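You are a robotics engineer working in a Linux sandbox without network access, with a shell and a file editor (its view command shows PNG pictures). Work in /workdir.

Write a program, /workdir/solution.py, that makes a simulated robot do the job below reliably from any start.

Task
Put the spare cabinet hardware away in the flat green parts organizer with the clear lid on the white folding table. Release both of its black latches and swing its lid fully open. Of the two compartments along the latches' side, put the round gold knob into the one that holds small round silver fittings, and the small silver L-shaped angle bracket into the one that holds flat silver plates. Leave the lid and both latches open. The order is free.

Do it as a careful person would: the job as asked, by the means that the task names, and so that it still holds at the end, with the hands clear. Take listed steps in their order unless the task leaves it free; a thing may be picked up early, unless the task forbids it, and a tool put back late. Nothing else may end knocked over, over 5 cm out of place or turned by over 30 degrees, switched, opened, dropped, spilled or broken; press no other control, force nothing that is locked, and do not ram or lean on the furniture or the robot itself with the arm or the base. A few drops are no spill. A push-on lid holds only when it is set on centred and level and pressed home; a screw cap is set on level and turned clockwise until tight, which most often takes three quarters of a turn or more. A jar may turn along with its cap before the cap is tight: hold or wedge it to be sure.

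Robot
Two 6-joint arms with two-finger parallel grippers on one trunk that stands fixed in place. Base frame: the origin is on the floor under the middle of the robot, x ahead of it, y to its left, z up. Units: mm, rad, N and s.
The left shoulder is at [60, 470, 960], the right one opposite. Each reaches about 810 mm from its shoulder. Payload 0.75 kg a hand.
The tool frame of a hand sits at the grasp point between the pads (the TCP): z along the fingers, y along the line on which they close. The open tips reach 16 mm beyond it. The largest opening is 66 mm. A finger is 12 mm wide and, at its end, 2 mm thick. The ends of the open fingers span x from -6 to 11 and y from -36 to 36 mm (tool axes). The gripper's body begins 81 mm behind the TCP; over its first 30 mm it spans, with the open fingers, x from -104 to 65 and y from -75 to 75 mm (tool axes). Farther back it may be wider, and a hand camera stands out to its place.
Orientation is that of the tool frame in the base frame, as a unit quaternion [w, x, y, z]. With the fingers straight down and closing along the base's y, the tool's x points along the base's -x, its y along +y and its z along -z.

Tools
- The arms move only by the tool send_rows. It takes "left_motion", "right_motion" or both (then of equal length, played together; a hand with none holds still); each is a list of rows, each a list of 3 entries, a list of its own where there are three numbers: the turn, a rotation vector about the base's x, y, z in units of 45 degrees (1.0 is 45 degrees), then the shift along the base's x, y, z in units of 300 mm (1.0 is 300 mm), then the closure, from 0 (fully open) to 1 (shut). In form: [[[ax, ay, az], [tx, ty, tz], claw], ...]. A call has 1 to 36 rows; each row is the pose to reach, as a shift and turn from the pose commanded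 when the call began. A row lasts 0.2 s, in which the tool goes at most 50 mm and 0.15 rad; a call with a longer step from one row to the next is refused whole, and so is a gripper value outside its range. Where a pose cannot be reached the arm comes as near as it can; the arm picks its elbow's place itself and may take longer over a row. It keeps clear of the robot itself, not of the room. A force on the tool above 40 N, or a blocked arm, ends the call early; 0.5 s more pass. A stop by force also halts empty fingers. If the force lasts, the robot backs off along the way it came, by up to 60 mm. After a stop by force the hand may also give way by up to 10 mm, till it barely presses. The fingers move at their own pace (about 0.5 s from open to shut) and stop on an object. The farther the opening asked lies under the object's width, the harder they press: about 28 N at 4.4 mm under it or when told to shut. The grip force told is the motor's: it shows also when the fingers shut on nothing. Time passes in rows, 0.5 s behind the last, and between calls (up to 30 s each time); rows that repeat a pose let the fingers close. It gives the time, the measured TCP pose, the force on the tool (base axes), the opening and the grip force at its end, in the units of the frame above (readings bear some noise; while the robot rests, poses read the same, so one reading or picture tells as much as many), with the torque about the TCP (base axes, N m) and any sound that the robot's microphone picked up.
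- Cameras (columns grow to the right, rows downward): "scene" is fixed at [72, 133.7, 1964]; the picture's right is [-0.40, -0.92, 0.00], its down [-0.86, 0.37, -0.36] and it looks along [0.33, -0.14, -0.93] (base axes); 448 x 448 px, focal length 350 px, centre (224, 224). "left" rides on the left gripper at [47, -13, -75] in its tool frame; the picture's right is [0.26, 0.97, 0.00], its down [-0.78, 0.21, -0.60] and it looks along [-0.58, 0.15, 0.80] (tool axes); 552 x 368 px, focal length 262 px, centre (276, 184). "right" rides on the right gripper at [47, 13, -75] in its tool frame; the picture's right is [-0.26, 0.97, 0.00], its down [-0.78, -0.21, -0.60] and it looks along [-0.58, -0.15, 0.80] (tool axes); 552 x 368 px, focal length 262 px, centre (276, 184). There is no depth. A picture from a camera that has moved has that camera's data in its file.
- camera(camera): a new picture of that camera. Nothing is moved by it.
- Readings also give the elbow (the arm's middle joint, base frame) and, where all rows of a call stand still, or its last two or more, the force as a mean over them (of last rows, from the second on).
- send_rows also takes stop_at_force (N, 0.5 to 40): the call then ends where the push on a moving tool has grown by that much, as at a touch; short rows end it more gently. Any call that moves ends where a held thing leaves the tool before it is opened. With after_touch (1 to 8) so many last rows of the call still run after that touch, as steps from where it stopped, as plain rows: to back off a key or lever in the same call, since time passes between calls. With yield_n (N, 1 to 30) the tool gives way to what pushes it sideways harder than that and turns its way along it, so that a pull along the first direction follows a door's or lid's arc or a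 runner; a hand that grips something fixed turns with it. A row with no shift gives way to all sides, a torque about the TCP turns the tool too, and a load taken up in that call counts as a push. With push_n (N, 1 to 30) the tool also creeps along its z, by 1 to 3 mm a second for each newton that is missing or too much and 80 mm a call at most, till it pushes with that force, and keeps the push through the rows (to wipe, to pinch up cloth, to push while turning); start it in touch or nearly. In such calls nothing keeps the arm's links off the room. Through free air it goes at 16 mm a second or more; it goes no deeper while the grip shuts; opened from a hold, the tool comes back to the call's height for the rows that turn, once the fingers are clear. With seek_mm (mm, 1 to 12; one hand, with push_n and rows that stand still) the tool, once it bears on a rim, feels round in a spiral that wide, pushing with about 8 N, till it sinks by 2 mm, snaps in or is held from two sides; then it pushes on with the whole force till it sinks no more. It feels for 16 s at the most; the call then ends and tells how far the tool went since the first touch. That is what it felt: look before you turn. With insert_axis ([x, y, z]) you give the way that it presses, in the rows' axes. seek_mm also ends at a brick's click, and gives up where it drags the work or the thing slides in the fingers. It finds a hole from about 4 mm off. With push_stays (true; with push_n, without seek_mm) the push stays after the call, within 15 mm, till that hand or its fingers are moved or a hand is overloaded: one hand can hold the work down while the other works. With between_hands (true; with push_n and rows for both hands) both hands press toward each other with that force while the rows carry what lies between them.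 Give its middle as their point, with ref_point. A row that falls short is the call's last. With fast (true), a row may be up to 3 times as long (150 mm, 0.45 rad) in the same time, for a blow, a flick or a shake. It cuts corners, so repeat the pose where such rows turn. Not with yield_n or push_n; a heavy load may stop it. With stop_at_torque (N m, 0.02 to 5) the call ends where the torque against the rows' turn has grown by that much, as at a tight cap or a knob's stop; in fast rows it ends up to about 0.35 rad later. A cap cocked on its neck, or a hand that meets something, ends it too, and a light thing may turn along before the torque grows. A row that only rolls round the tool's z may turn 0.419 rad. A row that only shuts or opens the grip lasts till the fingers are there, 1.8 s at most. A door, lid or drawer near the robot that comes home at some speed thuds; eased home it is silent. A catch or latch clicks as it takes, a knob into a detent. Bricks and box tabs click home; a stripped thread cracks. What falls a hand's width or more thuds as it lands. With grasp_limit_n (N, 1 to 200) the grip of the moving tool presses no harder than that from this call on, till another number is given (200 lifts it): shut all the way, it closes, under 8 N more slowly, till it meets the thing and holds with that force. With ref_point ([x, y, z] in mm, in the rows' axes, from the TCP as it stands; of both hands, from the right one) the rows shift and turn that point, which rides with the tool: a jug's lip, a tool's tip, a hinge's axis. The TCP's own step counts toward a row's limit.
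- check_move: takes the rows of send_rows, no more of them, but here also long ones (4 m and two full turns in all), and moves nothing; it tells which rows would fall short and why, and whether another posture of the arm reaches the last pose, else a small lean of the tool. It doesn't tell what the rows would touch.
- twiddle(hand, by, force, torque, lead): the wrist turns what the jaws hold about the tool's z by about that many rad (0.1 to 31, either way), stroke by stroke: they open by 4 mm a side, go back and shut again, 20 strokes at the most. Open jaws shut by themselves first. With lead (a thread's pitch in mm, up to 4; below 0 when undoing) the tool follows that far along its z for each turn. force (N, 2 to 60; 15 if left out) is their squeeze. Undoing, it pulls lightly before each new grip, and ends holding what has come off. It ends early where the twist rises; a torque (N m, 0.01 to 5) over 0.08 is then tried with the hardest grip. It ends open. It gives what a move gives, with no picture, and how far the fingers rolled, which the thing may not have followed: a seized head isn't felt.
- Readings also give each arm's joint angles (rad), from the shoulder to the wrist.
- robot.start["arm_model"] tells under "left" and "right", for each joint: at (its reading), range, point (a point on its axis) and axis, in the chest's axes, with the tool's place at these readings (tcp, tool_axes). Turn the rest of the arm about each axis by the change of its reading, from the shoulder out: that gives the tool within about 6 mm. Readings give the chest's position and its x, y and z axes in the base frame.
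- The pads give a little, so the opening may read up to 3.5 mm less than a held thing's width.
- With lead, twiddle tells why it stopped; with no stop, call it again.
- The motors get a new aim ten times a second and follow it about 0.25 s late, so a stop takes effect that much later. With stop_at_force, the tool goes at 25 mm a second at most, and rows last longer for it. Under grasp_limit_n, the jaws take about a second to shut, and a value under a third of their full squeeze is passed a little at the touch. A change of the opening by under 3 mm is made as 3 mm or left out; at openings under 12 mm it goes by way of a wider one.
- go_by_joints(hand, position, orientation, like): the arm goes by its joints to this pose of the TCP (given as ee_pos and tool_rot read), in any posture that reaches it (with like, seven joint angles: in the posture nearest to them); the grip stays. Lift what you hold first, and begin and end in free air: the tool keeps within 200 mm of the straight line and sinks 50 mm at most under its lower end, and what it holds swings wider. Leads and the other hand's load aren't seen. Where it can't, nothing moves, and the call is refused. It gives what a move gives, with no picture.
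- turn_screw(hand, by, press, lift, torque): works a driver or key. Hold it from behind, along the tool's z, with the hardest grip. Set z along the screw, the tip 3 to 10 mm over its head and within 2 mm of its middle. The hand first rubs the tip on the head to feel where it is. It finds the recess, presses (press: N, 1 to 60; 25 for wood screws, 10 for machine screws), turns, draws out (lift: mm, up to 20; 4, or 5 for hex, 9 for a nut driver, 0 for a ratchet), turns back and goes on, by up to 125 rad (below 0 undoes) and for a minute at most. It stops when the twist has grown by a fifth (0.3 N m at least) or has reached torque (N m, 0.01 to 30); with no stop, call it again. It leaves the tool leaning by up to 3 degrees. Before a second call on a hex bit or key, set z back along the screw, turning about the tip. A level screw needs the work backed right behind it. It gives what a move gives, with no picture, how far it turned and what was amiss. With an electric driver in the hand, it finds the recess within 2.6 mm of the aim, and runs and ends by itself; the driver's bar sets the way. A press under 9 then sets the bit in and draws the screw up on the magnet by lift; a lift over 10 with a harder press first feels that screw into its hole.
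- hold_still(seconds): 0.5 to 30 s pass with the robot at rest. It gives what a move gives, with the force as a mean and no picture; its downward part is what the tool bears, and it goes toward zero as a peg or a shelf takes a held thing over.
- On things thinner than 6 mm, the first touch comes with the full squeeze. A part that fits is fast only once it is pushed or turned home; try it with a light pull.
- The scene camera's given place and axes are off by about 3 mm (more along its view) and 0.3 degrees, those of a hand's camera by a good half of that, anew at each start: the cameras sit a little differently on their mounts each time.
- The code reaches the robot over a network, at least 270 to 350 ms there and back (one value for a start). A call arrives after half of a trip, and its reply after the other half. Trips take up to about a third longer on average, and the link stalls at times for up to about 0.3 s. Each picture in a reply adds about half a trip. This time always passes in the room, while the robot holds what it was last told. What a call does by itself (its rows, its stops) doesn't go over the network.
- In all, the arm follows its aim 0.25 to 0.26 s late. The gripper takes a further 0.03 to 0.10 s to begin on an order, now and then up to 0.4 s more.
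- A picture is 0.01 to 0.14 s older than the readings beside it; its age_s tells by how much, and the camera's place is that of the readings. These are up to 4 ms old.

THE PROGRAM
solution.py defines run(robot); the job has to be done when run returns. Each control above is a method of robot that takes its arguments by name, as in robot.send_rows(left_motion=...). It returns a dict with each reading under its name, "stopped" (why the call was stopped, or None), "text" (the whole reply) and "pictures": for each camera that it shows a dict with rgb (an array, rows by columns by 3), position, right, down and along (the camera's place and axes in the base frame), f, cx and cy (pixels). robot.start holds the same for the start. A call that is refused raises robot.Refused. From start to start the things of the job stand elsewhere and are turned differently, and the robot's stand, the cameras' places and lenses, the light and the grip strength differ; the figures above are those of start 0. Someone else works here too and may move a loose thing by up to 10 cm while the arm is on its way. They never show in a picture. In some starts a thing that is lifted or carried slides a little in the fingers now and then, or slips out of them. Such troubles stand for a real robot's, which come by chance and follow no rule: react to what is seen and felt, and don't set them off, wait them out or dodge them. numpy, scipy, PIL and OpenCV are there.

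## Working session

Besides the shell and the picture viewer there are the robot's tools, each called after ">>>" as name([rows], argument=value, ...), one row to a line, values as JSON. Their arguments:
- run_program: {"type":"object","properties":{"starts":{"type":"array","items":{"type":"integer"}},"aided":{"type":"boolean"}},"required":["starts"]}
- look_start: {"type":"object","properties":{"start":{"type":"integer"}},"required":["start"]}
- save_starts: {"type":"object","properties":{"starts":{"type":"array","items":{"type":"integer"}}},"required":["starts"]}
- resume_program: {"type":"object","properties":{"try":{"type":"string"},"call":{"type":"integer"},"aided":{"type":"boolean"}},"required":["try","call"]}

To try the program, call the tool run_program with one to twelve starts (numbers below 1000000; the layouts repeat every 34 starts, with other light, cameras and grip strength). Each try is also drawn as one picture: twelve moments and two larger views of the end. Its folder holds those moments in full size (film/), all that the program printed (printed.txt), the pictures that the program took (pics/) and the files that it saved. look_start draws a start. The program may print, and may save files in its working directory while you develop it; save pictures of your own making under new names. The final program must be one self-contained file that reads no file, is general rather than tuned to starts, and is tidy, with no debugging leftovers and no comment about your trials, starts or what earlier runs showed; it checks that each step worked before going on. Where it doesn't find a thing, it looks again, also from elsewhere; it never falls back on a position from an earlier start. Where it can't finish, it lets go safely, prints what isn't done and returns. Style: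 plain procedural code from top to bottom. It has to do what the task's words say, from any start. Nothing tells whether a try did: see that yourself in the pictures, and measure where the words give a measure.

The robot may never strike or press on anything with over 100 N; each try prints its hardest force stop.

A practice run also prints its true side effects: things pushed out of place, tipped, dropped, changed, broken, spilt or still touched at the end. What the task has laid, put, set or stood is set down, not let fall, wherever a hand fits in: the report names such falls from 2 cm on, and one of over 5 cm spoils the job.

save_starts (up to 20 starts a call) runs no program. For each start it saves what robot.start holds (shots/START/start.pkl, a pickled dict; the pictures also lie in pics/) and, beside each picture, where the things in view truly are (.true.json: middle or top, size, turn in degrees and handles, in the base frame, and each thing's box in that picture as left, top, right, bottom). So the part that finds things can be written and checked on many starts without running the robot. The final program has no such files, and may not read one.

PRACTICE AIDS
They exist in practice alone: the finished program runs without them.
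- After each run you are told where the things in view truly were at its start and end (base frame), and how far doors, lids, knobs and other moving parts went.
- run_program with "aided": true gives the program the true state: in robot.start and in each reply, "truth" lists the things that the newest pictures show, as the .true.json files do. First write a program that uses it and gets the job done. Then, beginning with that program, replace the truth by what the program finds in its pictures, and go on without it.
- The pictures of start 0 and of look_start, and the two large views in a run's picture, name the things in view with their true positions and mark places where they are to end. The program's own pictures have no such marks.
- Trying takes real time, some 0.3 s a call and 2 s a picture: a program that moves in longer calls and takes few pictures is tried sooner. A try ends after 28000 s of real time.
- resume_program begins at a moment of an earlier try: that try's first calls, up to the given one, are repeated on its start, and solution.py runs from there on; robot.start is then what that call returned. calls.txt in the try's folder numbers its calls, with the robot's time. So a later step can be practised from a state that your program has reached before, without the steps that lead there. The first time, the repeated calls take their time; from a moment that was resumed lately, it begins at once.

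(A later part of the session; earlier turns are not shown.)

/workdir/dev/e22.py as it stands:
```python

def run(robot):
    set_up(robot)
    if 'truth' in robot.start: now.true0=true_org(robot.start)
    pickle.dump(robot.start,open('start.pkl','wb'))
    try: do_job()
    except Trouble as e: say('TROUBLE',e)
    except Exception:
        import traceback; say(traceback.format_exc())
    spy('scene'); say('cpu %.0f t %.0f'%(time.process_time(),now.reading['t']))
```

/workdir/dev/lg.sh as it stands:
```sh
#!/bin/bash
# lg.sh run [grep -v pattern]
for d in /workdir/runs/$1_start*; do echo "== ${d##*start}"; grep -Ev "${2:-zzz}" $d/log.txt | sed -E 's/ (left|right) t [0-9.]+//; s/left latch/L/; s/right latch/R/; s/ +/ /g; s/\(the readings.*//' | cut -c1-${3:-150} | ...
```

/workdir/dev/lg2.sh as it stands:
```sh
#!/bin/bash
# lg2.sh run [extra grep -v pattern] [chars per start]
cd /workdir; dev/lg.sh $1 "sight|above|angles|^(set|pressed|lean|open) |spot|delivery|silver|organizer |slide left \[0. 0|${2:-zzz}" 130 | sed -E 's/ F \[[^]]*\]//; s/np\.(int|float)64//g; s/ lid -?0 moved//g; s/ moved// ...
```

```bash
cd /workdir; dev/lg2.sh 028 'to tab|^pinch|at thing|spread|^flat|^drag ' 2000
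```

```text
== 0; best pose 84.35 [35.9 26.9] 6; better place bracket 30.06 [393. 225. 880.]; carry bracket left 0.91 -8 [393. 225. 880. 4.2]; gripped [256.4 -61.4 891.6] w 1.4 ; holds 432.68; put [332.9 56.8 892.8] w 1.4 | L 0 R 0 [0. 0.] 0.0; slide left [35.8 26.9] 6.01; dragged [134.5 69.1 973.3] w 0.0 | L 0 R 0 [37.6 32.6] 5.7; slide left [-2. -4.2] 0.29 | L 0 R 28 [36.6 31.6] 5.7; latch 1 30 | L 0 R 60 [43.6 35.6] 4.6; latch 1 60 | L 26 R 60 [41.7 34. ] 4.0; latch -1 25 | L 60 R 60 [49.4 33.7] 6.3; latch -1 60; best pose 35.18 [48.3 32.4] 6.26; lift left 3.78 tilt 40 roll -1 last 36.0 | L 60 R 60 [50.3 34.3] 6.9; raised [ 93.9 -4. 1139.6] w 59.8 | L 60 R 60 lid 36 [45.5 32.5] 6.3; lid angle 34.50 0.85 34.50 0.85; swing right 28.66 last 104.5 u 120 v 85; swung 103.5 [-226.2 85. 1225.2] w 0.0 | L 60 R 60 lid 102 [44.3 34.1] 6.9; lid angle 102.51 1 102.01 1; swing right 15.29 last 106.98862219050012 u 120 v 0; swung 106.4 [-239.6 -0.2 1221.4] w 0.0 | L 60 R 60 lid 102 [44.3 34.1] 6.9; lid angle 102 1 102 1; swing right 15.40 last 109.98862219050012 u 120 v 0; TROUBLE the right arm has no clear way | L 60 R 60 lid 102 [44.3 34.1] 6.9; cpu 78 t 304; 
== 1; best pose 55.15 [42.5 7.8] 0; slide left [42.6 7.9] -0.02; dragged [163.9 40. 983.1] w 0.0 | L 0 R 0 [42.3 14.9] -1.1; slide left [ 0.1 -5.2] 1.54; dragged [-70.5 -36.7 972.6] w 0.0 | L 0 R 0 [44.9 9.3] -0.6; slide left [-2. -0.3] 0.80 | L 0 R 23 [43.8 8.4] -0.6; latch 1 25 | L 0 R 60 [45.1 10.1] -1.7; latch 1 60 | L 25 R 60 [42. 7.7] -2.3; latch -1 25 | L 60 R 60 [48.9 9. ] -0.6; latch -1 60; best pose 25.19 [48.5 7.7] -1.02; lift left 2.67 tilt 34 roll -1 last 36.0 | L 60 R 60 [49.9 10.5] 0.0; raised [ 95.9 -1.8 1135.8] w 59.9 | L 60 R 60 lid 36 [47.9 10.1] -0.6; lid angle 35 0.77 35 0.77; swing right 29.93 last 104.5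 u 120 v 85; swung 104.2 [-230.3 84.7 1227. ] w 0.0 | L 60 R 60 lid 105 [43.9 13.6] 0.6; lid angle 104.24 1 104.24 1; carry knob left 2.82 8 [339.4 38. 890. 4.7]; gripped [261.7 -27.2 887.4] w 29.2 ; put [ 75.6 51.5 901. ] w 29.2 | L 60 R 60 lid 105 [43.9 13.6] 0.6; carry bracket left 8.55 16 [453.8 47.4 896. 6.1]; gripped [264.4 37.9 895.7] w 1.5 ; holds 247.18; put [ 71.9 -37. 909.4] w 1.5 | L 60 R 60 lid 105 [43.9 13.6] 0.6; home [-43.5 -13.2] 0.06; best pose 25.18 [31. -0. 0.] 0; slide left [-12.5 -13.2] 0.06; TROUBLE the right arm has no clear way | L 60 R 60 lid 105 [43.9 13.6] 0.6; cpu 52 t 309; 
== 11; best pose 64.95 [ -2.5 -29.3] -14; better place knob 22.08 [439. 525. 880.]; carry knob left 5.12 16 [439. 525. 880. 5.9]; gripped [-221.2 -48.9 885.4] w 26.6 ; put [-476.1 -17.3 888.8] w 26.6 | L 0 R 0 [0. 0.] 0.0; better place bracket 46.98 [514. 510. 880.]; carry bracket left 7.24 -16 [514. 510. 880. 4.8]; carry bracket left 14.69 -8 [514. 510. 880. 4.6]; gripped [-197.8 -97.4 895.6] w 1.5 ; holds 488.78; put [-492.5 65.8 892.8] w 1.9 | L 0 R 0 [0. 0.] 0.0; slide left [ -2.4 -29.5] -13.92; dragged [ 104.8 -122.5 972.1] w 0.0 | L 0 R 0 [-11.5 -39.4] -9.9; slide left [5.7 9.9] -4.21; dragged [-94.4 44.7 972.4] w 0.0 | L 0 R 0 [ -2.7 -28.9] -13.0; slide left [-0.5 -0.1] -0.84 | L 0 R 29 [ -5.2 -27.2] -12.2; latch 1 30 | L 0 R 60 [ 7.4 -29.1] -14.0; latch 1 60 | L 27 R 60 [ 5.4 -28.2] -14.0; latch -1 30 | L 59 R 60 [ 8. -30.6] -13.5; latch -1 60; best pose 35.15 [ 5.4 -33.6] -11.99; lift right 4.66 tilt 16 roll -1 last 28.0 | L 59 R 60 [ 8. -30.6] -13.5; raised [ 120.3 1.5 1101.6] w 60.0 | L 59 R 60 lid 28 [ 8.5 -30.1] -13.0; lid angle 27.50 0.92 27.50 0.92; swing left 34.09 last 104.5 u 120 v -85; swung 103.8 [-228.7 -86.6 1228.6] w 0.0 | L 59 R 60 lid 105 [ 7.5 -30.1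] -13.0; lid angle 104.34 1 104.84 1; carry bracket left 1.20 -8 [299.6 -11.2 896. 9.9]; gripped [-509.4 -9.2 893.4] w 1.1 ; holds 300.94; TROUBLE the left arm has no clear way | L 59 R 60 lid 105 [ 7.5 -30.1] -13.0; cpu 87 t 388; 
== 19; best pose 39.89 [24.6 15.6] 0; better place bracket 15.44 [511. 465. 880.]; carry bracket left 3.85 -8 [511. 465. 880. 3.5]; gripped [204.5 52.4 891.7] w 1.4 ; holds 390.64; put [ 506.9 -134.1 899. ] w 1.4 | L 0 R 0 [0. 0.] 0.0; slide left [24.6 15.8] 0.04; dragged [147.9 107. 974.1] w 0.0 | L 0 R 0 [24. 17.] 0.0; slide left [ 0.4 -1.9] 0.26 | L 0 R 31 [22. 17.] 0.0; latch 1 30 | L 0 R 60 [30. 18.8] -1.1; latch 1 60 | L 26 R 60 [27.9 17.2] -1.7; latch -1 25 | L 60 R 60 [34. 17.6] 0.6; latch -1 60; best pose 17.97 [34.7 17.3] 0.15; lift left 1.36 tilt 28 roll -1 last 36.0 | L 60 R 60 lid 2 [35. 17.6] 0.6; raised [ 92.4 -1.5 1136.6] w 56.7 | L 60 R 60 lid 38 [36. 15.] 0.0; lid angle 36.50 0.96 36.50 0.96; swing left 24.09 last 104.5 u 120 v 85; swung 105.0 [-231.2 86.3 1216.6] w 0.0 | L 60 R 60 lid 102 [36. 15.] 0.0; lid angle 100.96 0.95 100.96 0.95; swing right 26.32 last 108.5 u 70 v 0; swung 107.3 [-229.2 0.7 1172.6] w 0.0 | L 60 R 60 lid 104 [36. 15.] 0.0; lid angle 103.50 0.97 103.50 0.97; carry bracket left 6.60 -8 [438.5 76.2 896. 6. ]; gripped [ 469.8 -148.3 893.5] w 1.4 ; holds 271.12; put [ 79. -38.8 903.8] w 1.4 | L 60 R 60 lid 104 [36. 15.] 0.0; carry knob left 22.71 -16 [310.1 76. 890. 0.2]; gripped [193.8 56.9 885.8] w 27.6 ; put [ 71.8 71.7 895.2] w 27.6 | L 60 R 23 lid 105 [25.6 26.2] 4.0; home [-28.7 -25.6] -2.97 | L 60 R 23 lid 105 [25.6 26.2] 4.0; cpu 63 t 377; 
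== 22; best pose 111.68 [-26.9 -26.9] -20; better place knob 55.41 [ 593. -435. 880.]; carry knob left 9.72 -24 [407. -0.8 975. 6.2]; carry knob left 12.78 -24 [407. -0.9 975. 1.5]; gripped [-264.7 23.1 885.3] w 27.0 ; put [-56.5 -82.6 980.3] w 26.4 | L 0 R 0 [-0.9 1.1] 0.0; better place knob 24.98 [ 593. -435. 880.]; carry knob right 7.87 -24 [ 593. -435. 880. 7.]; gripped [-70. -79.4 983.8] w 28.5 ; TROUBLE the right arm has no clear way | L 0 R 0 [-0.9 1.1] 0.0; cpu 39 t 104; 
== 7; best pose 100.20 [ -8.7 -35.8] -14; better place knob 60.49 [ 480. -420. 880.]; carry knob left 12.87 -24 [414.2 -3.2 975. 0.6]; gripped [-220. -69. 890.7] w 29.6 ; put [ 2.3 -81.4 984.3] w 29.6 | L 0 R 0 [0. 0.] 0.0; better place knob 29.37 [ 480. -420. 880.]; carry knob right 8.17 -24 [ 480. -420. 880. 6.1]; gripped [ 8.3 -78. 979.2] w 27.1 ; TROUBLE the right arm has no clear way | L 0 R 0 [0. 0.] 0.0; cpu 57 t 125; 
```

```bash
cd /workdir; ls; cat mk; wc src/*.py dev/e22.py; cat src/1_core.py
```

```text
dev
mk
pics
runs
shots
solution.py
src
start0
#!/bin/bash
cd /workdir; cat src/[0-9]*.py src/x_aid.py dev/$1.py > solution.py; python -c "import ast;ast.parse(open('/workdir/solution.py').read())"
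  338  1991 14435 src/1_core.py
  297  2040 15783 src/2_see.py
  115   570  4386 src/3_plan.py
   36   168  1270 src/4_act.py
  126   771  5869 src/5_look.py
  130   717  5422 src/6_latch.py
  171  1025  7540 src/7_lid.py
  213  1229  9798 src/8_carry.py
  256  1587 12406 src/9a_room.py
   73   317  2788 src/9b_main.py
   60   297  3570 src/x_aid.py
   55   198  3327 src/x_off.py
   10    26   366 dev/e22.py
 1880 10936 86960 total
"""Open the parts organizer and put the knob and the angle bracket away in it.

Lengths are in mm. The organizer's frame has its origin on the floor under the
middle of the shut lid, u pointing out of the latches' side, and v = Z x u.
"""
from types import SimpleNamespace

import cv2
import numpy as np
from scipy.spatial.transform import Rotation

X, Y, Z = np.eye(3)
HANDS = ("left", "right")
OTHER = {"left": "right", "right": "left"}
TABLE = 880.0
now = SimpleNamespace()


class Trouble(Exception):
    """A step could not be done."""


# ---------------------------------------------------------------- geometry

def unit(v):
    v = np.asarray(v, float)
    return v / np.linalg.norm(v, axis=-1, keepdims=True)


def norm(v):
    return np.linalg.norm(v, axis=-1)


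def turn(axis, angle):
    """Rotation matrices about unit axes; both arguments broadcast."""
    vec = np.asarray(axis, float) * np.asarray(angle, float)[..., None]
    return Rotation.from_rotvec(vec.reshape(-1, 3)).as_matrix().reshape(vec.shape + (3,))


def rotvec(R):
    return Rotation.from_matrix(R.reshape(-1, 3, 3)).as_rotvec().reshape(R.shape[:-1])


def apply(R, v):
    return np.einsum("...ij,...j->...i", R, v)


def inverse(R):
    return np.swapaxes(R, -1, -2)


def grid(*values):
    """Every combination of the values, as one flat array for each argument."""
    return [g.ravel() for g in np.meshgrid(*values, indexing="ij")]


def attitudes(most, step, rolls):
    """Tool orientations that lean up to `most` degrees from straight down."""
    found = []
    for tilt in np.radians(np.arange(0, most + 1, step)):
        count = max(1, int(2 * np.pi * np.sin(tilt) / np.radians(step)))
        heading, roll = grid(np.arange(count) * 2 * np.pi / count, np.arange(rolls) * 2 * np.pi / rolls)
        found.append(turn(apply(turn(Z, heading), X), tilt) @ turn(Z, roll) @ turn(Y, np.pi))
    return np.concatenate(found)


def tool_axes(heading, tilt):
    """Tool orientations whose fingers close along a level heading and lean about it."""
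    way = apply(turn(Z, heading), X)
    return turn(way, tilt) @ np.stack([np.cross(way, -Z), way, 0 * way - Z], -1)


def tilt_of(R):
    return np.degrees(np.arccos(np.clip(-R[..., 2, 2], -1, 1)))


def box(origin, axes, low, high, rounding=0):
    low, high = np.array(low, float), np.array(high, float)
    return origin + axes @ (low + high) / 2, axes, (high - low) / 2, rounding


def box_gap(points, boxes):
    """Signed distance from the points to the nearest box."""
    gap = np.full(points.shape[:-1], 1e3)
    for centre, axes, half, rounding in boxes:
        out = np.abs((points - centre) @ axes) - half + rounding
        gap = np.minimum(gap, norm(np.maximum(out, 0)) + np.minimum(out.max(-1), 0) - rounding)
    return gap


# ---------------------------------------------------------------- the arms

SHOULDER = {"left": np.array([60.0, 470, 960]), "right": np.array([60.0, -470, 960])}
JOINT_SIGN = {"left": np.array([-1, 1, 1, -1, 1, -1]), "right": np.ones(6)}
JOINT_LOW = np.array([-2.9, -1.7, 0.42, -2.9, 0.2, -2.95])
JOINT_HIGH = np.array([2.9, 1.17, 2.9, 2.9, 2.15, 2.95])
JOINT_SLACK = np.array([0.1, 0.03, 0.17, 0.1, 0.06, 0.1])
PARKED = {"left": np.array([0.5, -0.5, 1.6, 0, 1.9, 0]), "right": np.array([-0.5, -0.5, 1.6, 0, 1.9, 0])}
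UPPER_ARM, CRANK, FOREARM, HAND = np.hypot(300, 60), np.arctan2(60, 300), 300.0, 200.0
# A joint comes to rest SAG beyond its command, less PLAY in the way it last moved.
SAG = np.array([2, 13, 9, -4, -2, 3]) * 1e-3
PLAY = np.array([4, 18, 15, 4, 8, 6]) * 1e-3
# Spheres (x, y, z, radius) that fill one shut finger, and the rest of the hand.
FINGER = np.array([
    [2.5, 1, 11, 4], [-1, 3, 1, 5], [6, 3, 1, 5], [-3, 5, -10, 6.5], [8, 5, -10, 6.5],
    [-5, 7.5, -20, 8], [11, 7.5, -20, 8], [-6, 10, -33, 11], [14, 10, -33, 11],
    [-6, 12.5, -48, 13], [17, 12.5, -48, 13], [-1, 13, -68, 13], [13, 13, -68, 13]])
PALM = np.array(
    [[x, y, -89, 13] for x in (-9, 22) for y in range(-64, 65, 16)]
    + [[x, y, -122, 24] for x in (-88, -66, -42) for y in (-6, 6)]
    + [[-4, -12, -118, 28], [-4, 12, -118, 28], [35, 0, -100, 20], [48, 13, -76, 20],
       [0, 0, -155, 36], [0, 0, -180, 36], [0, 0, -205, 38]], float)
FINGERS = 2 * len(FINGER)
TIP = np.array([2.5, 0, 15])


def forward(hand, q):
    """Tool position, tool orientation and elbow, as the motors tell them."""
    q = np.asarray(q, float)
    waist = turn(Z, q[..., 0])
    elbow = SHOULDER[hand] + UPPER_ARM * (waist @ turn(Y, q[..., 1] + CRANK))[..., 2]
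    fore = waist @ turn(Y, q[..., 1] + q[..., 2] - np.pi / 2)
    R = fore @ turn(X, q[..., 3]) @ turn(Y, q[..., 4]) @ turn(X, q[..., 5]) @ turn(Y, np.pi / 2)
    return elbow + FOREARM * fore[..., 0] + HAND * R[..., 2], R, elbow


def true_pose(hand, q):
    """Tool pose corrected by what the hand's camera has shown of the arm's error."""
    p, R, _ = forward(hand, q + now.bias[hand])
    return p + now.offset[hand], R


def solve(hand, p, R, slack=0.0):
    """Joint angles that put the tool at true poses; NaN where there are none.

    Plans keep away from the joints' ends, so that there is slack for corrections.
    """
    w = p - now.offset[hand] - HAND * R[..., 2] - SHOULDER[hand]
    cosine = (norm(w) ** 2 - UPPER_ARM ** 2 - FOREARM ** 2) / (2 * UPPER_ARM * FOREARM)
    bend = np.arccos(np.clip(cosine, -1, 1))
    waist = np.arctan2(w[..., 1], w[..., 0])
    lift = (np.arctan2(norm(w[..., :2]), w[..., 2])
            - np.arctan2(FOREARM * np.sin(bend), UPPER_ARM + FOREARM * np.cos(bend)))
    M = inverse(turn(Z, waist) @ turn(Y, lift + bend - np.pi / 2)) @ R @ turn(Y, -np.pi / 2)
    q = np.stack([waist, lift - CRANK, bend + CRANK, np.arctan2(M[..., 1, 0], -M[..., 2, 0]),
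                  np.arccos(np.clip(M[..., 0, 0], -1, 1)), np.arctan2(M[..., 0, 1], M[..., 0, 2])], -1)
    q -= now.bias[hand]
    return np.where(within_limits(q, slack)[..., None], q, np.nan)


def within_limits(q, slack=0.0):
    return np.all((q > JOINT_LOW - slack * JOINT_SLACK) & (q < JOINT_HIGH + slack * JOINT_SLACK), -1)


def continuous(q):
    """Whether paths of joint angles (..., step, joint) are complete and have no jumps."""
    return np.all(np.abs(np.diff(q, axis=-2)) < 0.9, (-1, -2))


def joints(hand):
    return np.delete(np.array(now.reading[hand + "_joint angles"]), 2) * JOINT_SIGN[hand]


def pose(hand):
    return true_pose(hand, joints(hand))


def width(hand):
    return now.reading[hand + "_width"]


def hand_spheres(hand, opening):
    finger = FINGER + [0, opening / 2, 0, 0]
    palm = PALM * [1, 1 if hand == "right" else -1, 1, 1]
    load = [[0, 0, 14, 24]] if now.loaded[hand] else np.zeros((0, 4))
    return np.concatenate([finger, finger * [1, -1, 1, 1], palm, load])


def body(hand, q, opening):
    """Centres and radii of spheres that fill the hand and the arm."""
    p, R = true_pose(hand, q)
    elbow, wrist = forward(hand, q)[2][..., None, :], (p - HAND * R[..., 2])[..., None, :]
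    own, along = hand_spheres(hand, opening), np.linspace(0, 1, 8)[1:, None]
    centres = [p[..., None, :] + own[:, :3] @ inverse(R), wrist + along * (elbow - wrist),
               elbow + along[:5] * (SHOULDER[hand] - elbow)]
    return np.concatenate(centres, -2), np.concatenate([own[:, 3], np.full(12, 36.0)])


def room_gap(hand, q, opening, boxes, first=0):
    """Clearance between boxes and the arm, from its sphere number `first` on."""
    centres, radii = body(hand, q, opening)
    return (box_gap(centres[..., first:, :], boxes) - radii[first:]).min(-1)


def arm_gap(hand, q, opening, other):
    """Clearance between the arm and the spheres of the other one."""
    centres, radii = body(hand, q, opening)
    square = (centres ** 2).sum(-1)[..., None] + (other[0] ** 2).sum(-1) - 2 * centres @ other[0].T
    return (np.sqrt(np.maximum(square, 0)) - radii[:, None] - other[1]).min((-1, -2))


def other_arm(hand):
    return body(OTHER[hand], joints(OTHER[hand]), width(OTHER[hand]))


# ---------------------------------------------------------------- moving

def send(hand, path, claw=None, **options):
    """Command the joint angles of `path`, in as many rows as they need."""
    claw = now.claw[hand] if claw is None else claw
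    now.claw[hand] = claw
    steps, last = [], now.aim[hand]
    for q in path:
        p, R, _ = forward(hand, np.linspace(last, q, 9))
        size = max(norm(np.diff(p, axis=0)).max() / 46, norm(rotvec(R[1:] @ inverse(R[:-1]))).max() / 0.14)
        steps += list(np.linspace(last, q, int(8 * size) + 2)[1:])
        last = q
    for i in range(0, len(steps), 36):
        p0, R0, _ = forward(hand, now.aim[hand])
        p, R, _ = forward(hand, steps[i:i + 36])
        rows = [[(a / (np.pi / 4)).tolist(), (b / 300).tolist(), float(claw)]
                for a, b in zip(rotvec(R @ R0.T), p - p0)]
        now.reading = now.robot.send_rows(**{hand + "_motion": rows}, **options)
        now.aim[hand] = steps[i:i + 36][-1]
        if now.reading["stopped"]:
            now.aim[hand], now.adrift[hand] = joints(hand) - SAG, True
            now.loaded[hand] &= "left the tool" not in now.reading["stopped"]
            return False
    return True


def nudge(hand, shift=0 * Z, spin=0 * Z, rows=1, claw=None, **options):
    """Shift and turn the command, wherever a push has left it, and move the fingers along with it."""
    count = max(rows, int(max(norm(shift) / 40, norm(spin) / 0.12)) + 1)
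    claws = np.linspace(now.claw[hand], now.claw[hand] if claw is None else claw, count + 1)
    motion = [[(k / count * spin / (np.pi / 4)).tolist(), (k / count * shift / 300).tolist(), float(claws[k])]
              for k in range(1, count + 1)]
    now.reading = now.robot.send_rows(**{hand + "_motion": motion}, **options)
    now.claw[hand], now.adrift[hand] = claws[-1], True
    return not now.reading["stopped"]


def grip(hand, opening, **options):
    """Move the fingers alone."""
    send(hand, [now.aim[hand]] * 3, 1 - opening / 66, **options)


def pressing(force):
    """Options that keep the tool pushing down."""
    return dict(push_n=force, push_stays=True, insert_axis=[0, 0, -1])


def follow(hand, path, claw=None, **options):
    """Move through those joint angles of a path that exist, leading each joint by its play."""
    last = joints(hand)
    lead, led = now.aim[hand] - last, []
    for q in path[np.isfinite(path[:, 0])]:
        moves = np.abs(q - last) > 0.002
        lead = np.where(moves, np.sign(q - last) * PLAY - SAG, lead)
        last = np.where(moves, q, last)
        led.append(q + lead)
    return send(hand, led, claw, **options)


def settle(hand, q, tolerance=1.5):
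    """Take out what is left between the joints and their goal."""
    for _ in range(2):
        if norm(forward(hand, q)[0] - forward(hand, joints(hand))[0]) < tolerance:
            break
        error, lead = q - joints(hand), now.aim[hand] - joints(hand) + SAG
        taut = np.sign(error) * lead > 0.4 * PLAY
        step = np.where(taut, error, error + np.sign(error) * 0.8 * PLAY - lead)
        send(hand, [now.aim[hand] + np.where(np.abs(error) < 0.0015, 0, step)])


def anchor(hand):
    """In free air, make the command known again after a stop or a push has shifted it."""
    if now.adrift[hand]:
        q = np.clip(joints(hand) - SAG, JOINT_LOW, JOINT_HIGH)
        p, R, _ = forward(hand, q)
        now.reading = now.robot.go_by_joints(
            hand=hand, position=p.tolist(), orientation=np.roll(Rotation.from_matrix(R).as_quat(), 1).tolist(),
            like=np.insert(q * JOINT_SIGN[hand], 2, 0).tolist())
        now.aim[hand], now.adrift[hand] = q, False


def straight(hand, p, R=None, step=25.0):
    """Joint angles along a straight line from where the tool is, as far as they exist."""
    p0, R0 = pose(hand)
    vec = np.zeros(3) if R is None else rotvec(R @ R0.T)
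    count = int(max(norm(p - p0) / step, norm(vec) / 0.1)) + 1
    share = np.linspace(0, 1, count + 1)[1:]
    path = solve(hand, p0 + share[:, None] * (p - p0), turn(vec, share) @ R0, 1)
    return path[np.isfinite(path[:, 0])]


def path_gap(hand, a, b, opening, boxes, count):
    """Least clearance on straight moves of the joints from a to b."""
    q = np.moveaxis(np.linspace(*np.broadcast_arrays(a, b), count), 0, -2)
    return np.minimum(room_gap(hand, q, opening, boxes), arm_gap(hand, q, opening, other_arm(hand)) - 15).min(-1)


def path_cost(hand, a, b):
    q = np.moveaxis(np.linspace(*np.broadcast_arrays(a, b), 6), 0, -2)
    p, R = true_pose(hand, q)
    risk = now.loaded[hand] * (np.maximum(p[..., 2] - 1020, 0) / 40 + np.maximum(now.edge - p[..., 0], 0) / 10)
    return (norm(np.diff(p, axis=-2)) * (1 + risk[..., 1:])).sum(-1) + 120 * norm(b - a)


def route(hand, goal, opening, boxes):
    """Joint angles of a short way to the goal that keeps clear of the boxes and the other arm."""
    if not np.isfinite(goal).all():
        raise Trouble(f"the {hand} arm can't reach its goal")
    start, random = joints(hand), np.random.default_rng(0)
    ends = path_gap(hand, np.array([start, goal]), np.array([start, goal]), opening, boxes, 1)
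    need_a, need_b = np.minimum(ends - 4, 22)
    if path_gap(hand, start, goal, opening, boxes, 40) > min(need_a, need_b):
        return [goal]
    for spread in (0.6, 1.2, 2.0) * 4:
        via = start + np.clip(random.uniform(-0.3, 1.3, (400, 1)), 0, 1) * (goal - start)
        via += random.normal(size=(400, 6)) * random.uniform(0.1, spread, (400, 1)) * [.3, .4, .4, .3, .4, .3]
        via = via[within_limits(via)]
        via = via[path_gap(hand, via, via, opening, boxes, 1) > 25][:120]
        if not len(via):
            continue
        first = via[path_gap(hand, start, via, opening, boxes, 14) > need_a]
        second = via[path_gap(hand, via, goal, opening, boxes, 14) > need_b]
        if not len(first) or not len(second):
            continue
        i, j = grid(range(len(first)), range(len(second)))
        cost = (path_cost(hand, start, first)[i] + path_cost(hand, first[i], second[j])
                + path_cost(hand, second, goal)[j])
        for k in np.argsort(cost)[:150]:
            a, b = first[i[k]], second[j[k]]
            if (path_gap(hand, a, b, opening, boxes, 30) > 22 and path_gap(hand, start, a, opening, boxes, 40) > need_a
                    and path_gap(hand, b, goal, opening, boxes, 40) > need_b):
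                return [a, b, goal]
    raise Trouble(f"the {hand} arm has no clear way")
```

```bash
cd /workdir; cat src/3_plan.py src/4_act.py src/x_aid.py dev/e22.py
```

```text
# ---------------------------------------------------------------- the organizer and its neighbours

LID_TOP, RIM, FLOOR = 975.0, 951.2, 884.0
LID_HINGE, LATCH_HINGE = np.array([-161.0, 0, 954]), np.array([157.7, 0, 925])
LATCH_V, LATCH_LIP = 65.0, 144.5


def at(u, v, z):
    """Base coordinates of points given in the organizer's frame."""
    return now.origin + np.stack(np.broadcast_arrays(u, v, z), -1) @ now.axes.T


def lid_frame(angle):
    """Origin and axes that carry the shut lid's coordinates to where it is at this angle."""
    R = turn(-Y, np.radians(angle))
    return at(*(LID_HINGE - R @ LID_HINGE)), now.axes @ R


def lid_boxes(angle):
    frame = lid_frame(angle)
    return [box(*frame, [-163, -120, 953], [156, 120, LID_TOP], 4), box(*frame, [153, -30, 959.7], [169.6, 30, 962.5])]


def case_boxes():
    return [box(now.origin, now.axes, [-166, -121, TABLE], [153, 121, RIM])]


def latch_frame(side, angle):
    """Origin and axes of a latch at this angle; shut, they are the organizer's own but for v."""
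    R = turn(Y, np.radians(angle))
    return at(*(LATCH_HINGE - R @ LATCH_HINGE + side * LATCH_V * Y)), now.axes @ R


def latch_boxes(side, angle):
    frame = latch_frame(side, angle)
    return [box(*frame, [156, -19.8, 922], [160.3, 19.8, 978]), box(*frame, [LATCH_LIP, -19.8, 975], [160.3, 19.8, 978]),
            box(*frame, [160.3, -13.6, 972.8], [171.3, 13.6, 978])]


def organizer_model(latch=None, lid=None):
    """The parts and divider lines by which the organizer is known in pictures."""
    latch = now.latch if latch is None else latch
    parts = [(BLACK, shape) for side in latch for shape in latch_boxes(side, latch[side])]
    parts += [(TAB, lid_boxes(now.lid if lid is None else lid)[1]),
              (CASE, box(now.origin, now.axes, [-155.4, -116.8, TABLE], [151.5, 116.8, RIM]))]
    return parts, [(at(-135, 0, 946), at(135, 0, 946)), (at(-1.7, -105, 946), at(-1.7, 105, 946))]


def frame_of(spot):
    return np.array([spot[0], spot[1], 0]), turn(Z, spot[3])


def neighbour_boxes(litter=0):
    """The table, with a layer of small things as thick as `litter`, and the tall things on it."""
    found = [box(np.zeros(3), np.eye(3), [now.edge - 10, -2000, TABLE - 200], [2000, 2000, TABLE + litter])]
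    if now.driver is not None:
        frame = frame_of(now.driver)
        found += [box(*frame, [-67, -32, 1038], [92, 32, 1103], 24), box(*frame, [92, -6, 1064], [144, 6, 1078]),
                  box(*frame, [-54, -40, TABLE], [64, 40, 940]), box(*frame, [-32, -21, 925], [36, 21, 1060], 12)]
    if now.cup is not None:
        found.append(box(*frame_of(now.cup), [-64, -64, TABLE], [64, 64, 992]))
    return found


def organizer_boxes():
    return case_boxes() + latch_boxes(-1, now.latch[-1]) + latch_boxes(1, now.latch[1]) + lid_boxes(now.lid)


def all_boxes():
    return neighbour_boxes() + organizer_boxes()


def strain(q):
    """Cost of a posture: a nearly straight arm reads large false forces."""
    return 40 * np.maximum(0.85 - q[..., 2], 0)


def on_tip(point, R):
    """Tool position that puts the lowest corner of the shut fingertips at a point."""
    sink = 4.5 * np.abs(R[..., 2, 0]) + 2 * np.abs(R[..., 2, 1])
    return point - apply(R, TIP) + sink[..., None] * Z


def plan_of(hand, cost, p, R, **more):
    """A plan whose tool poses are kept in the organizer's frame, so that they follow it."""
    return SimpleNamespace(hand=hand, cost=cost, p=(p - now.origin) @ now.axes, R=now.axes.T @ R, **more)


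def path_of(plan, shift=0 * Z):
    return solve(plan.hand, at(*(plan.p + shift).T), now.axes @ plan.R, 1)


def supposing(question, **state):
    """The answer to a question about a state other than the present one."""
    kept = {name: getattr(now, name) for name in state}
    vars(now).update(state)
    answer = question()
    vars(now).update(kept)
    return answer


def first_that(cost, test, size=60, most=3000):
    """Index of the cheapest candidate that passes a test, which takes indices in batches."""
    order = np.argsort(cost)[:min(most, np.isfinite(cost).sum())]
    for i in range(0, len(order), size):
        passed = order[i:i + size][test(order[i:i + size])]
        if len(passed):
            return passed[0]
    return None


def best_of(plans):
    return min((plan for plan in plans if plan is not None), key=lambda plan: plan.cost, default=None)


def travel(hand, goal, claw=None):
    """Take the arm through free air to joint angles, unless it loses its load on the way."""
    loaded = now.loaded[hand]
    for _ in range(3):
        anchor(hand)
        opening = width(hand) if claw is None else max(width(hand), 66 * (1 - claw))
        way = [joints(hand)] + route(hand, goal, opening, all_boxes())
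        path = np.concatenate([np.linspace(a, b, 4)[1:] for a, b in zip(way, way[1:])])
        if follow(hand, path, claw) or loaded != now.loaded[hand]:
            return
        tell(hand, 'travel stopped')
    raise Trouble(f"the {hand} arm is stopped on its way")


def reach(hand, p, R=None, claw=None, step=25.0, exact=False, **options):
    """Move the tool in a straight line."""
    path = straight(hand, p, R, step)
    if not len(path):
        return False
    arrived = follow(hand, path, claw, **options)
    if arrived and exact:
        settle(hand, path[-1])
    return arrived


def rise(hand, height):
    """Lift the tool off what it touches; after a push its command lies deep."""
    level = pose(hand)[0][2] + height
    for _ in range(3):
        lack = level - pose(hand)[0][2]
        if lack < 0.4 * height:
            break
        nudge(hand, (lack + 10) * Z)
    anchor(hand)

# ======== dev helpers
import pickle, time
from PIL import Image
np.set_printoptions(precision=1, suppress=True, linewidth=170)
def truth(r,name):
    t=r.get('truth') or []
    if isinstance(t,dict): t=t['things']
    for x in t:
        if x['name']==name: return x
def parts(r):
    return [(x['name'][10:],x.get('now')) if 'now' in x else (x['centre'][:2],x['yaw']) for x in r['truth'] if x['name'].startswith('organizer ') or x['name']=='parts organizer']
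def true_org(r):
    l=truth(r,'organizer lid'); a=np.array(l['axis']); u=unit([-a[1],a[0],0])
    o=np.array(l['pivot'])+161*u; o[2]=0
    return o,np.column_stack([u,np.cross(Z,u),Z])
def snap(c,name):
    r=dict(now.robot.camera(camera=c))
    r['state']={k:v for k,v in now.reading.items() if k not in('pictures','text','truth')}
    pickle.dump(r,open(name+'.pkl','wb')); Image.fromarray(r['pictures'][c]['rgb']).save(name+'.png')
    return r
import builtins
LOG=[]
def print(*a):
    LOG.append(1)
    with open('log.txt','a') as f: builtins.print(*a,file=f)
def say(*a): print(*a); builtins.print(*a)
def begin(robot):
    now.robot, now.reading = robot, robot.start
    now.offset={h:np.zeros(3) for h in HANDS}; now.bias={h:np.zeros(6) for h in HANDS}
    now.aim={h:joints(h) for h in HANDS}; now.claw={h:0. for h in HANDS}; now.adrift={h:False for h in HANDS}; now.edge=260; now.loaded={h:False for h in HANDS}; now.calibrated={h:False for h in HANDS}; now.latch={-1:0.,1:0.}; now.lid=0.; now.cup=now.driver=None
def tell(h,tag=''):
    p,R=pose(h); t=now.reading['text']
    print(tag,h,'t',now.reading['t'],'tip',now.axes.T@(p+R@TIP-now.origin),'F',now.reading[h+'_force'],'w',width(h),now.reading['stopped'] or '', '' if t.startswith('t:') else t.split('t: ')[0], [l for l in t.split('\n') if 'sound' in l] or '')
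def note(*a): print('   ',*[('%.2f'%x if isinstance(x,(float,np.floating)) else np.round(np.array(x,float),2).tolist() if isinstance(x,list) else x) for x in a])
def spy(c='left'):
    if 'truth' not in now.robot.start: return
    r=now.robot.camera(camera=c); out=[]
    for x in r['truth']:
        if x['name'].startswith('organizer ') and 'now' in x: out.append('%s %.0f'%(x['name'][10:],x['now']))
    if truth(r,'organizer lid'):
        o,A=true_org(r); out+=['moved',(o-now.true0[0])@now.true0[1][:,:2],'%.1f'%np.degrees(rotvec(A@now.true0[1].T)[2])]
    print('      TRUE',*out)
def start_up(robot):
    begin(robot)
    if 'truth' in robot.start: now.true0=true_org(robot.start)
    V={c:view_of(c,p) for c,p in robot.start['pictures'].items()}
    find_organizer(V['scene']); survey(V['scene'],V['left'])

def dump_latch(view,side,hand):
    if 'truth' not in now.robot.start: return
    r=now.robot.camera(camera=hand); x=truth(r,'organizer %s latch'%('right' if side>0 else 'left'))
    if x: pickle.dump(dict(view={k:(v.astype('float16') if getattr(v,'size',0)>99 else v) for k,v in vars(view).items()},origin=now.origin,axes=now.axes,side=side,angle=x['now'],latch=dict(now.latch)),open('latch%03d.pkl'%len(LOG),'wb'))

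def dump(name,**more):
    pack=lambda v:SimpleNamespace(**{k:(x.astype('float16') if getattr(x,'size',0)>999 else x) for k,x in vars(v).items()})
    st={k:v for k,v in vars(now).items() if k not in('robot','table_views','reading')}
    st['reading']={k:v for k,v in now.reading.items() if k not in('pictures','truth')}
    st['table_views']={h:[pack(v) for v in vs] for h,vs in now.table_views.items()}
    pickle.dump(dict(state=st,**{k:pack(v) if hasattr(v,'light') else v for k,v in more.items()}),open('%s%03d.pkl'%(name,len(LOG)),'wb'))

def run(robot):
    set_up(robot)
    if 'truth' in robot.start: now.true0=true_org(robot.start)
    pickle.dump(robot.start,open('start.pkl','wb'))
    try: do_job()
    except Trouble as e: say('TROUBLE',e)
    except Exception:
        import traceback; say(traceback.format_exc())
    spy('scene'); say('cpu %.0f t %.0f'%(time.process_time(),now.reading['t']))
```

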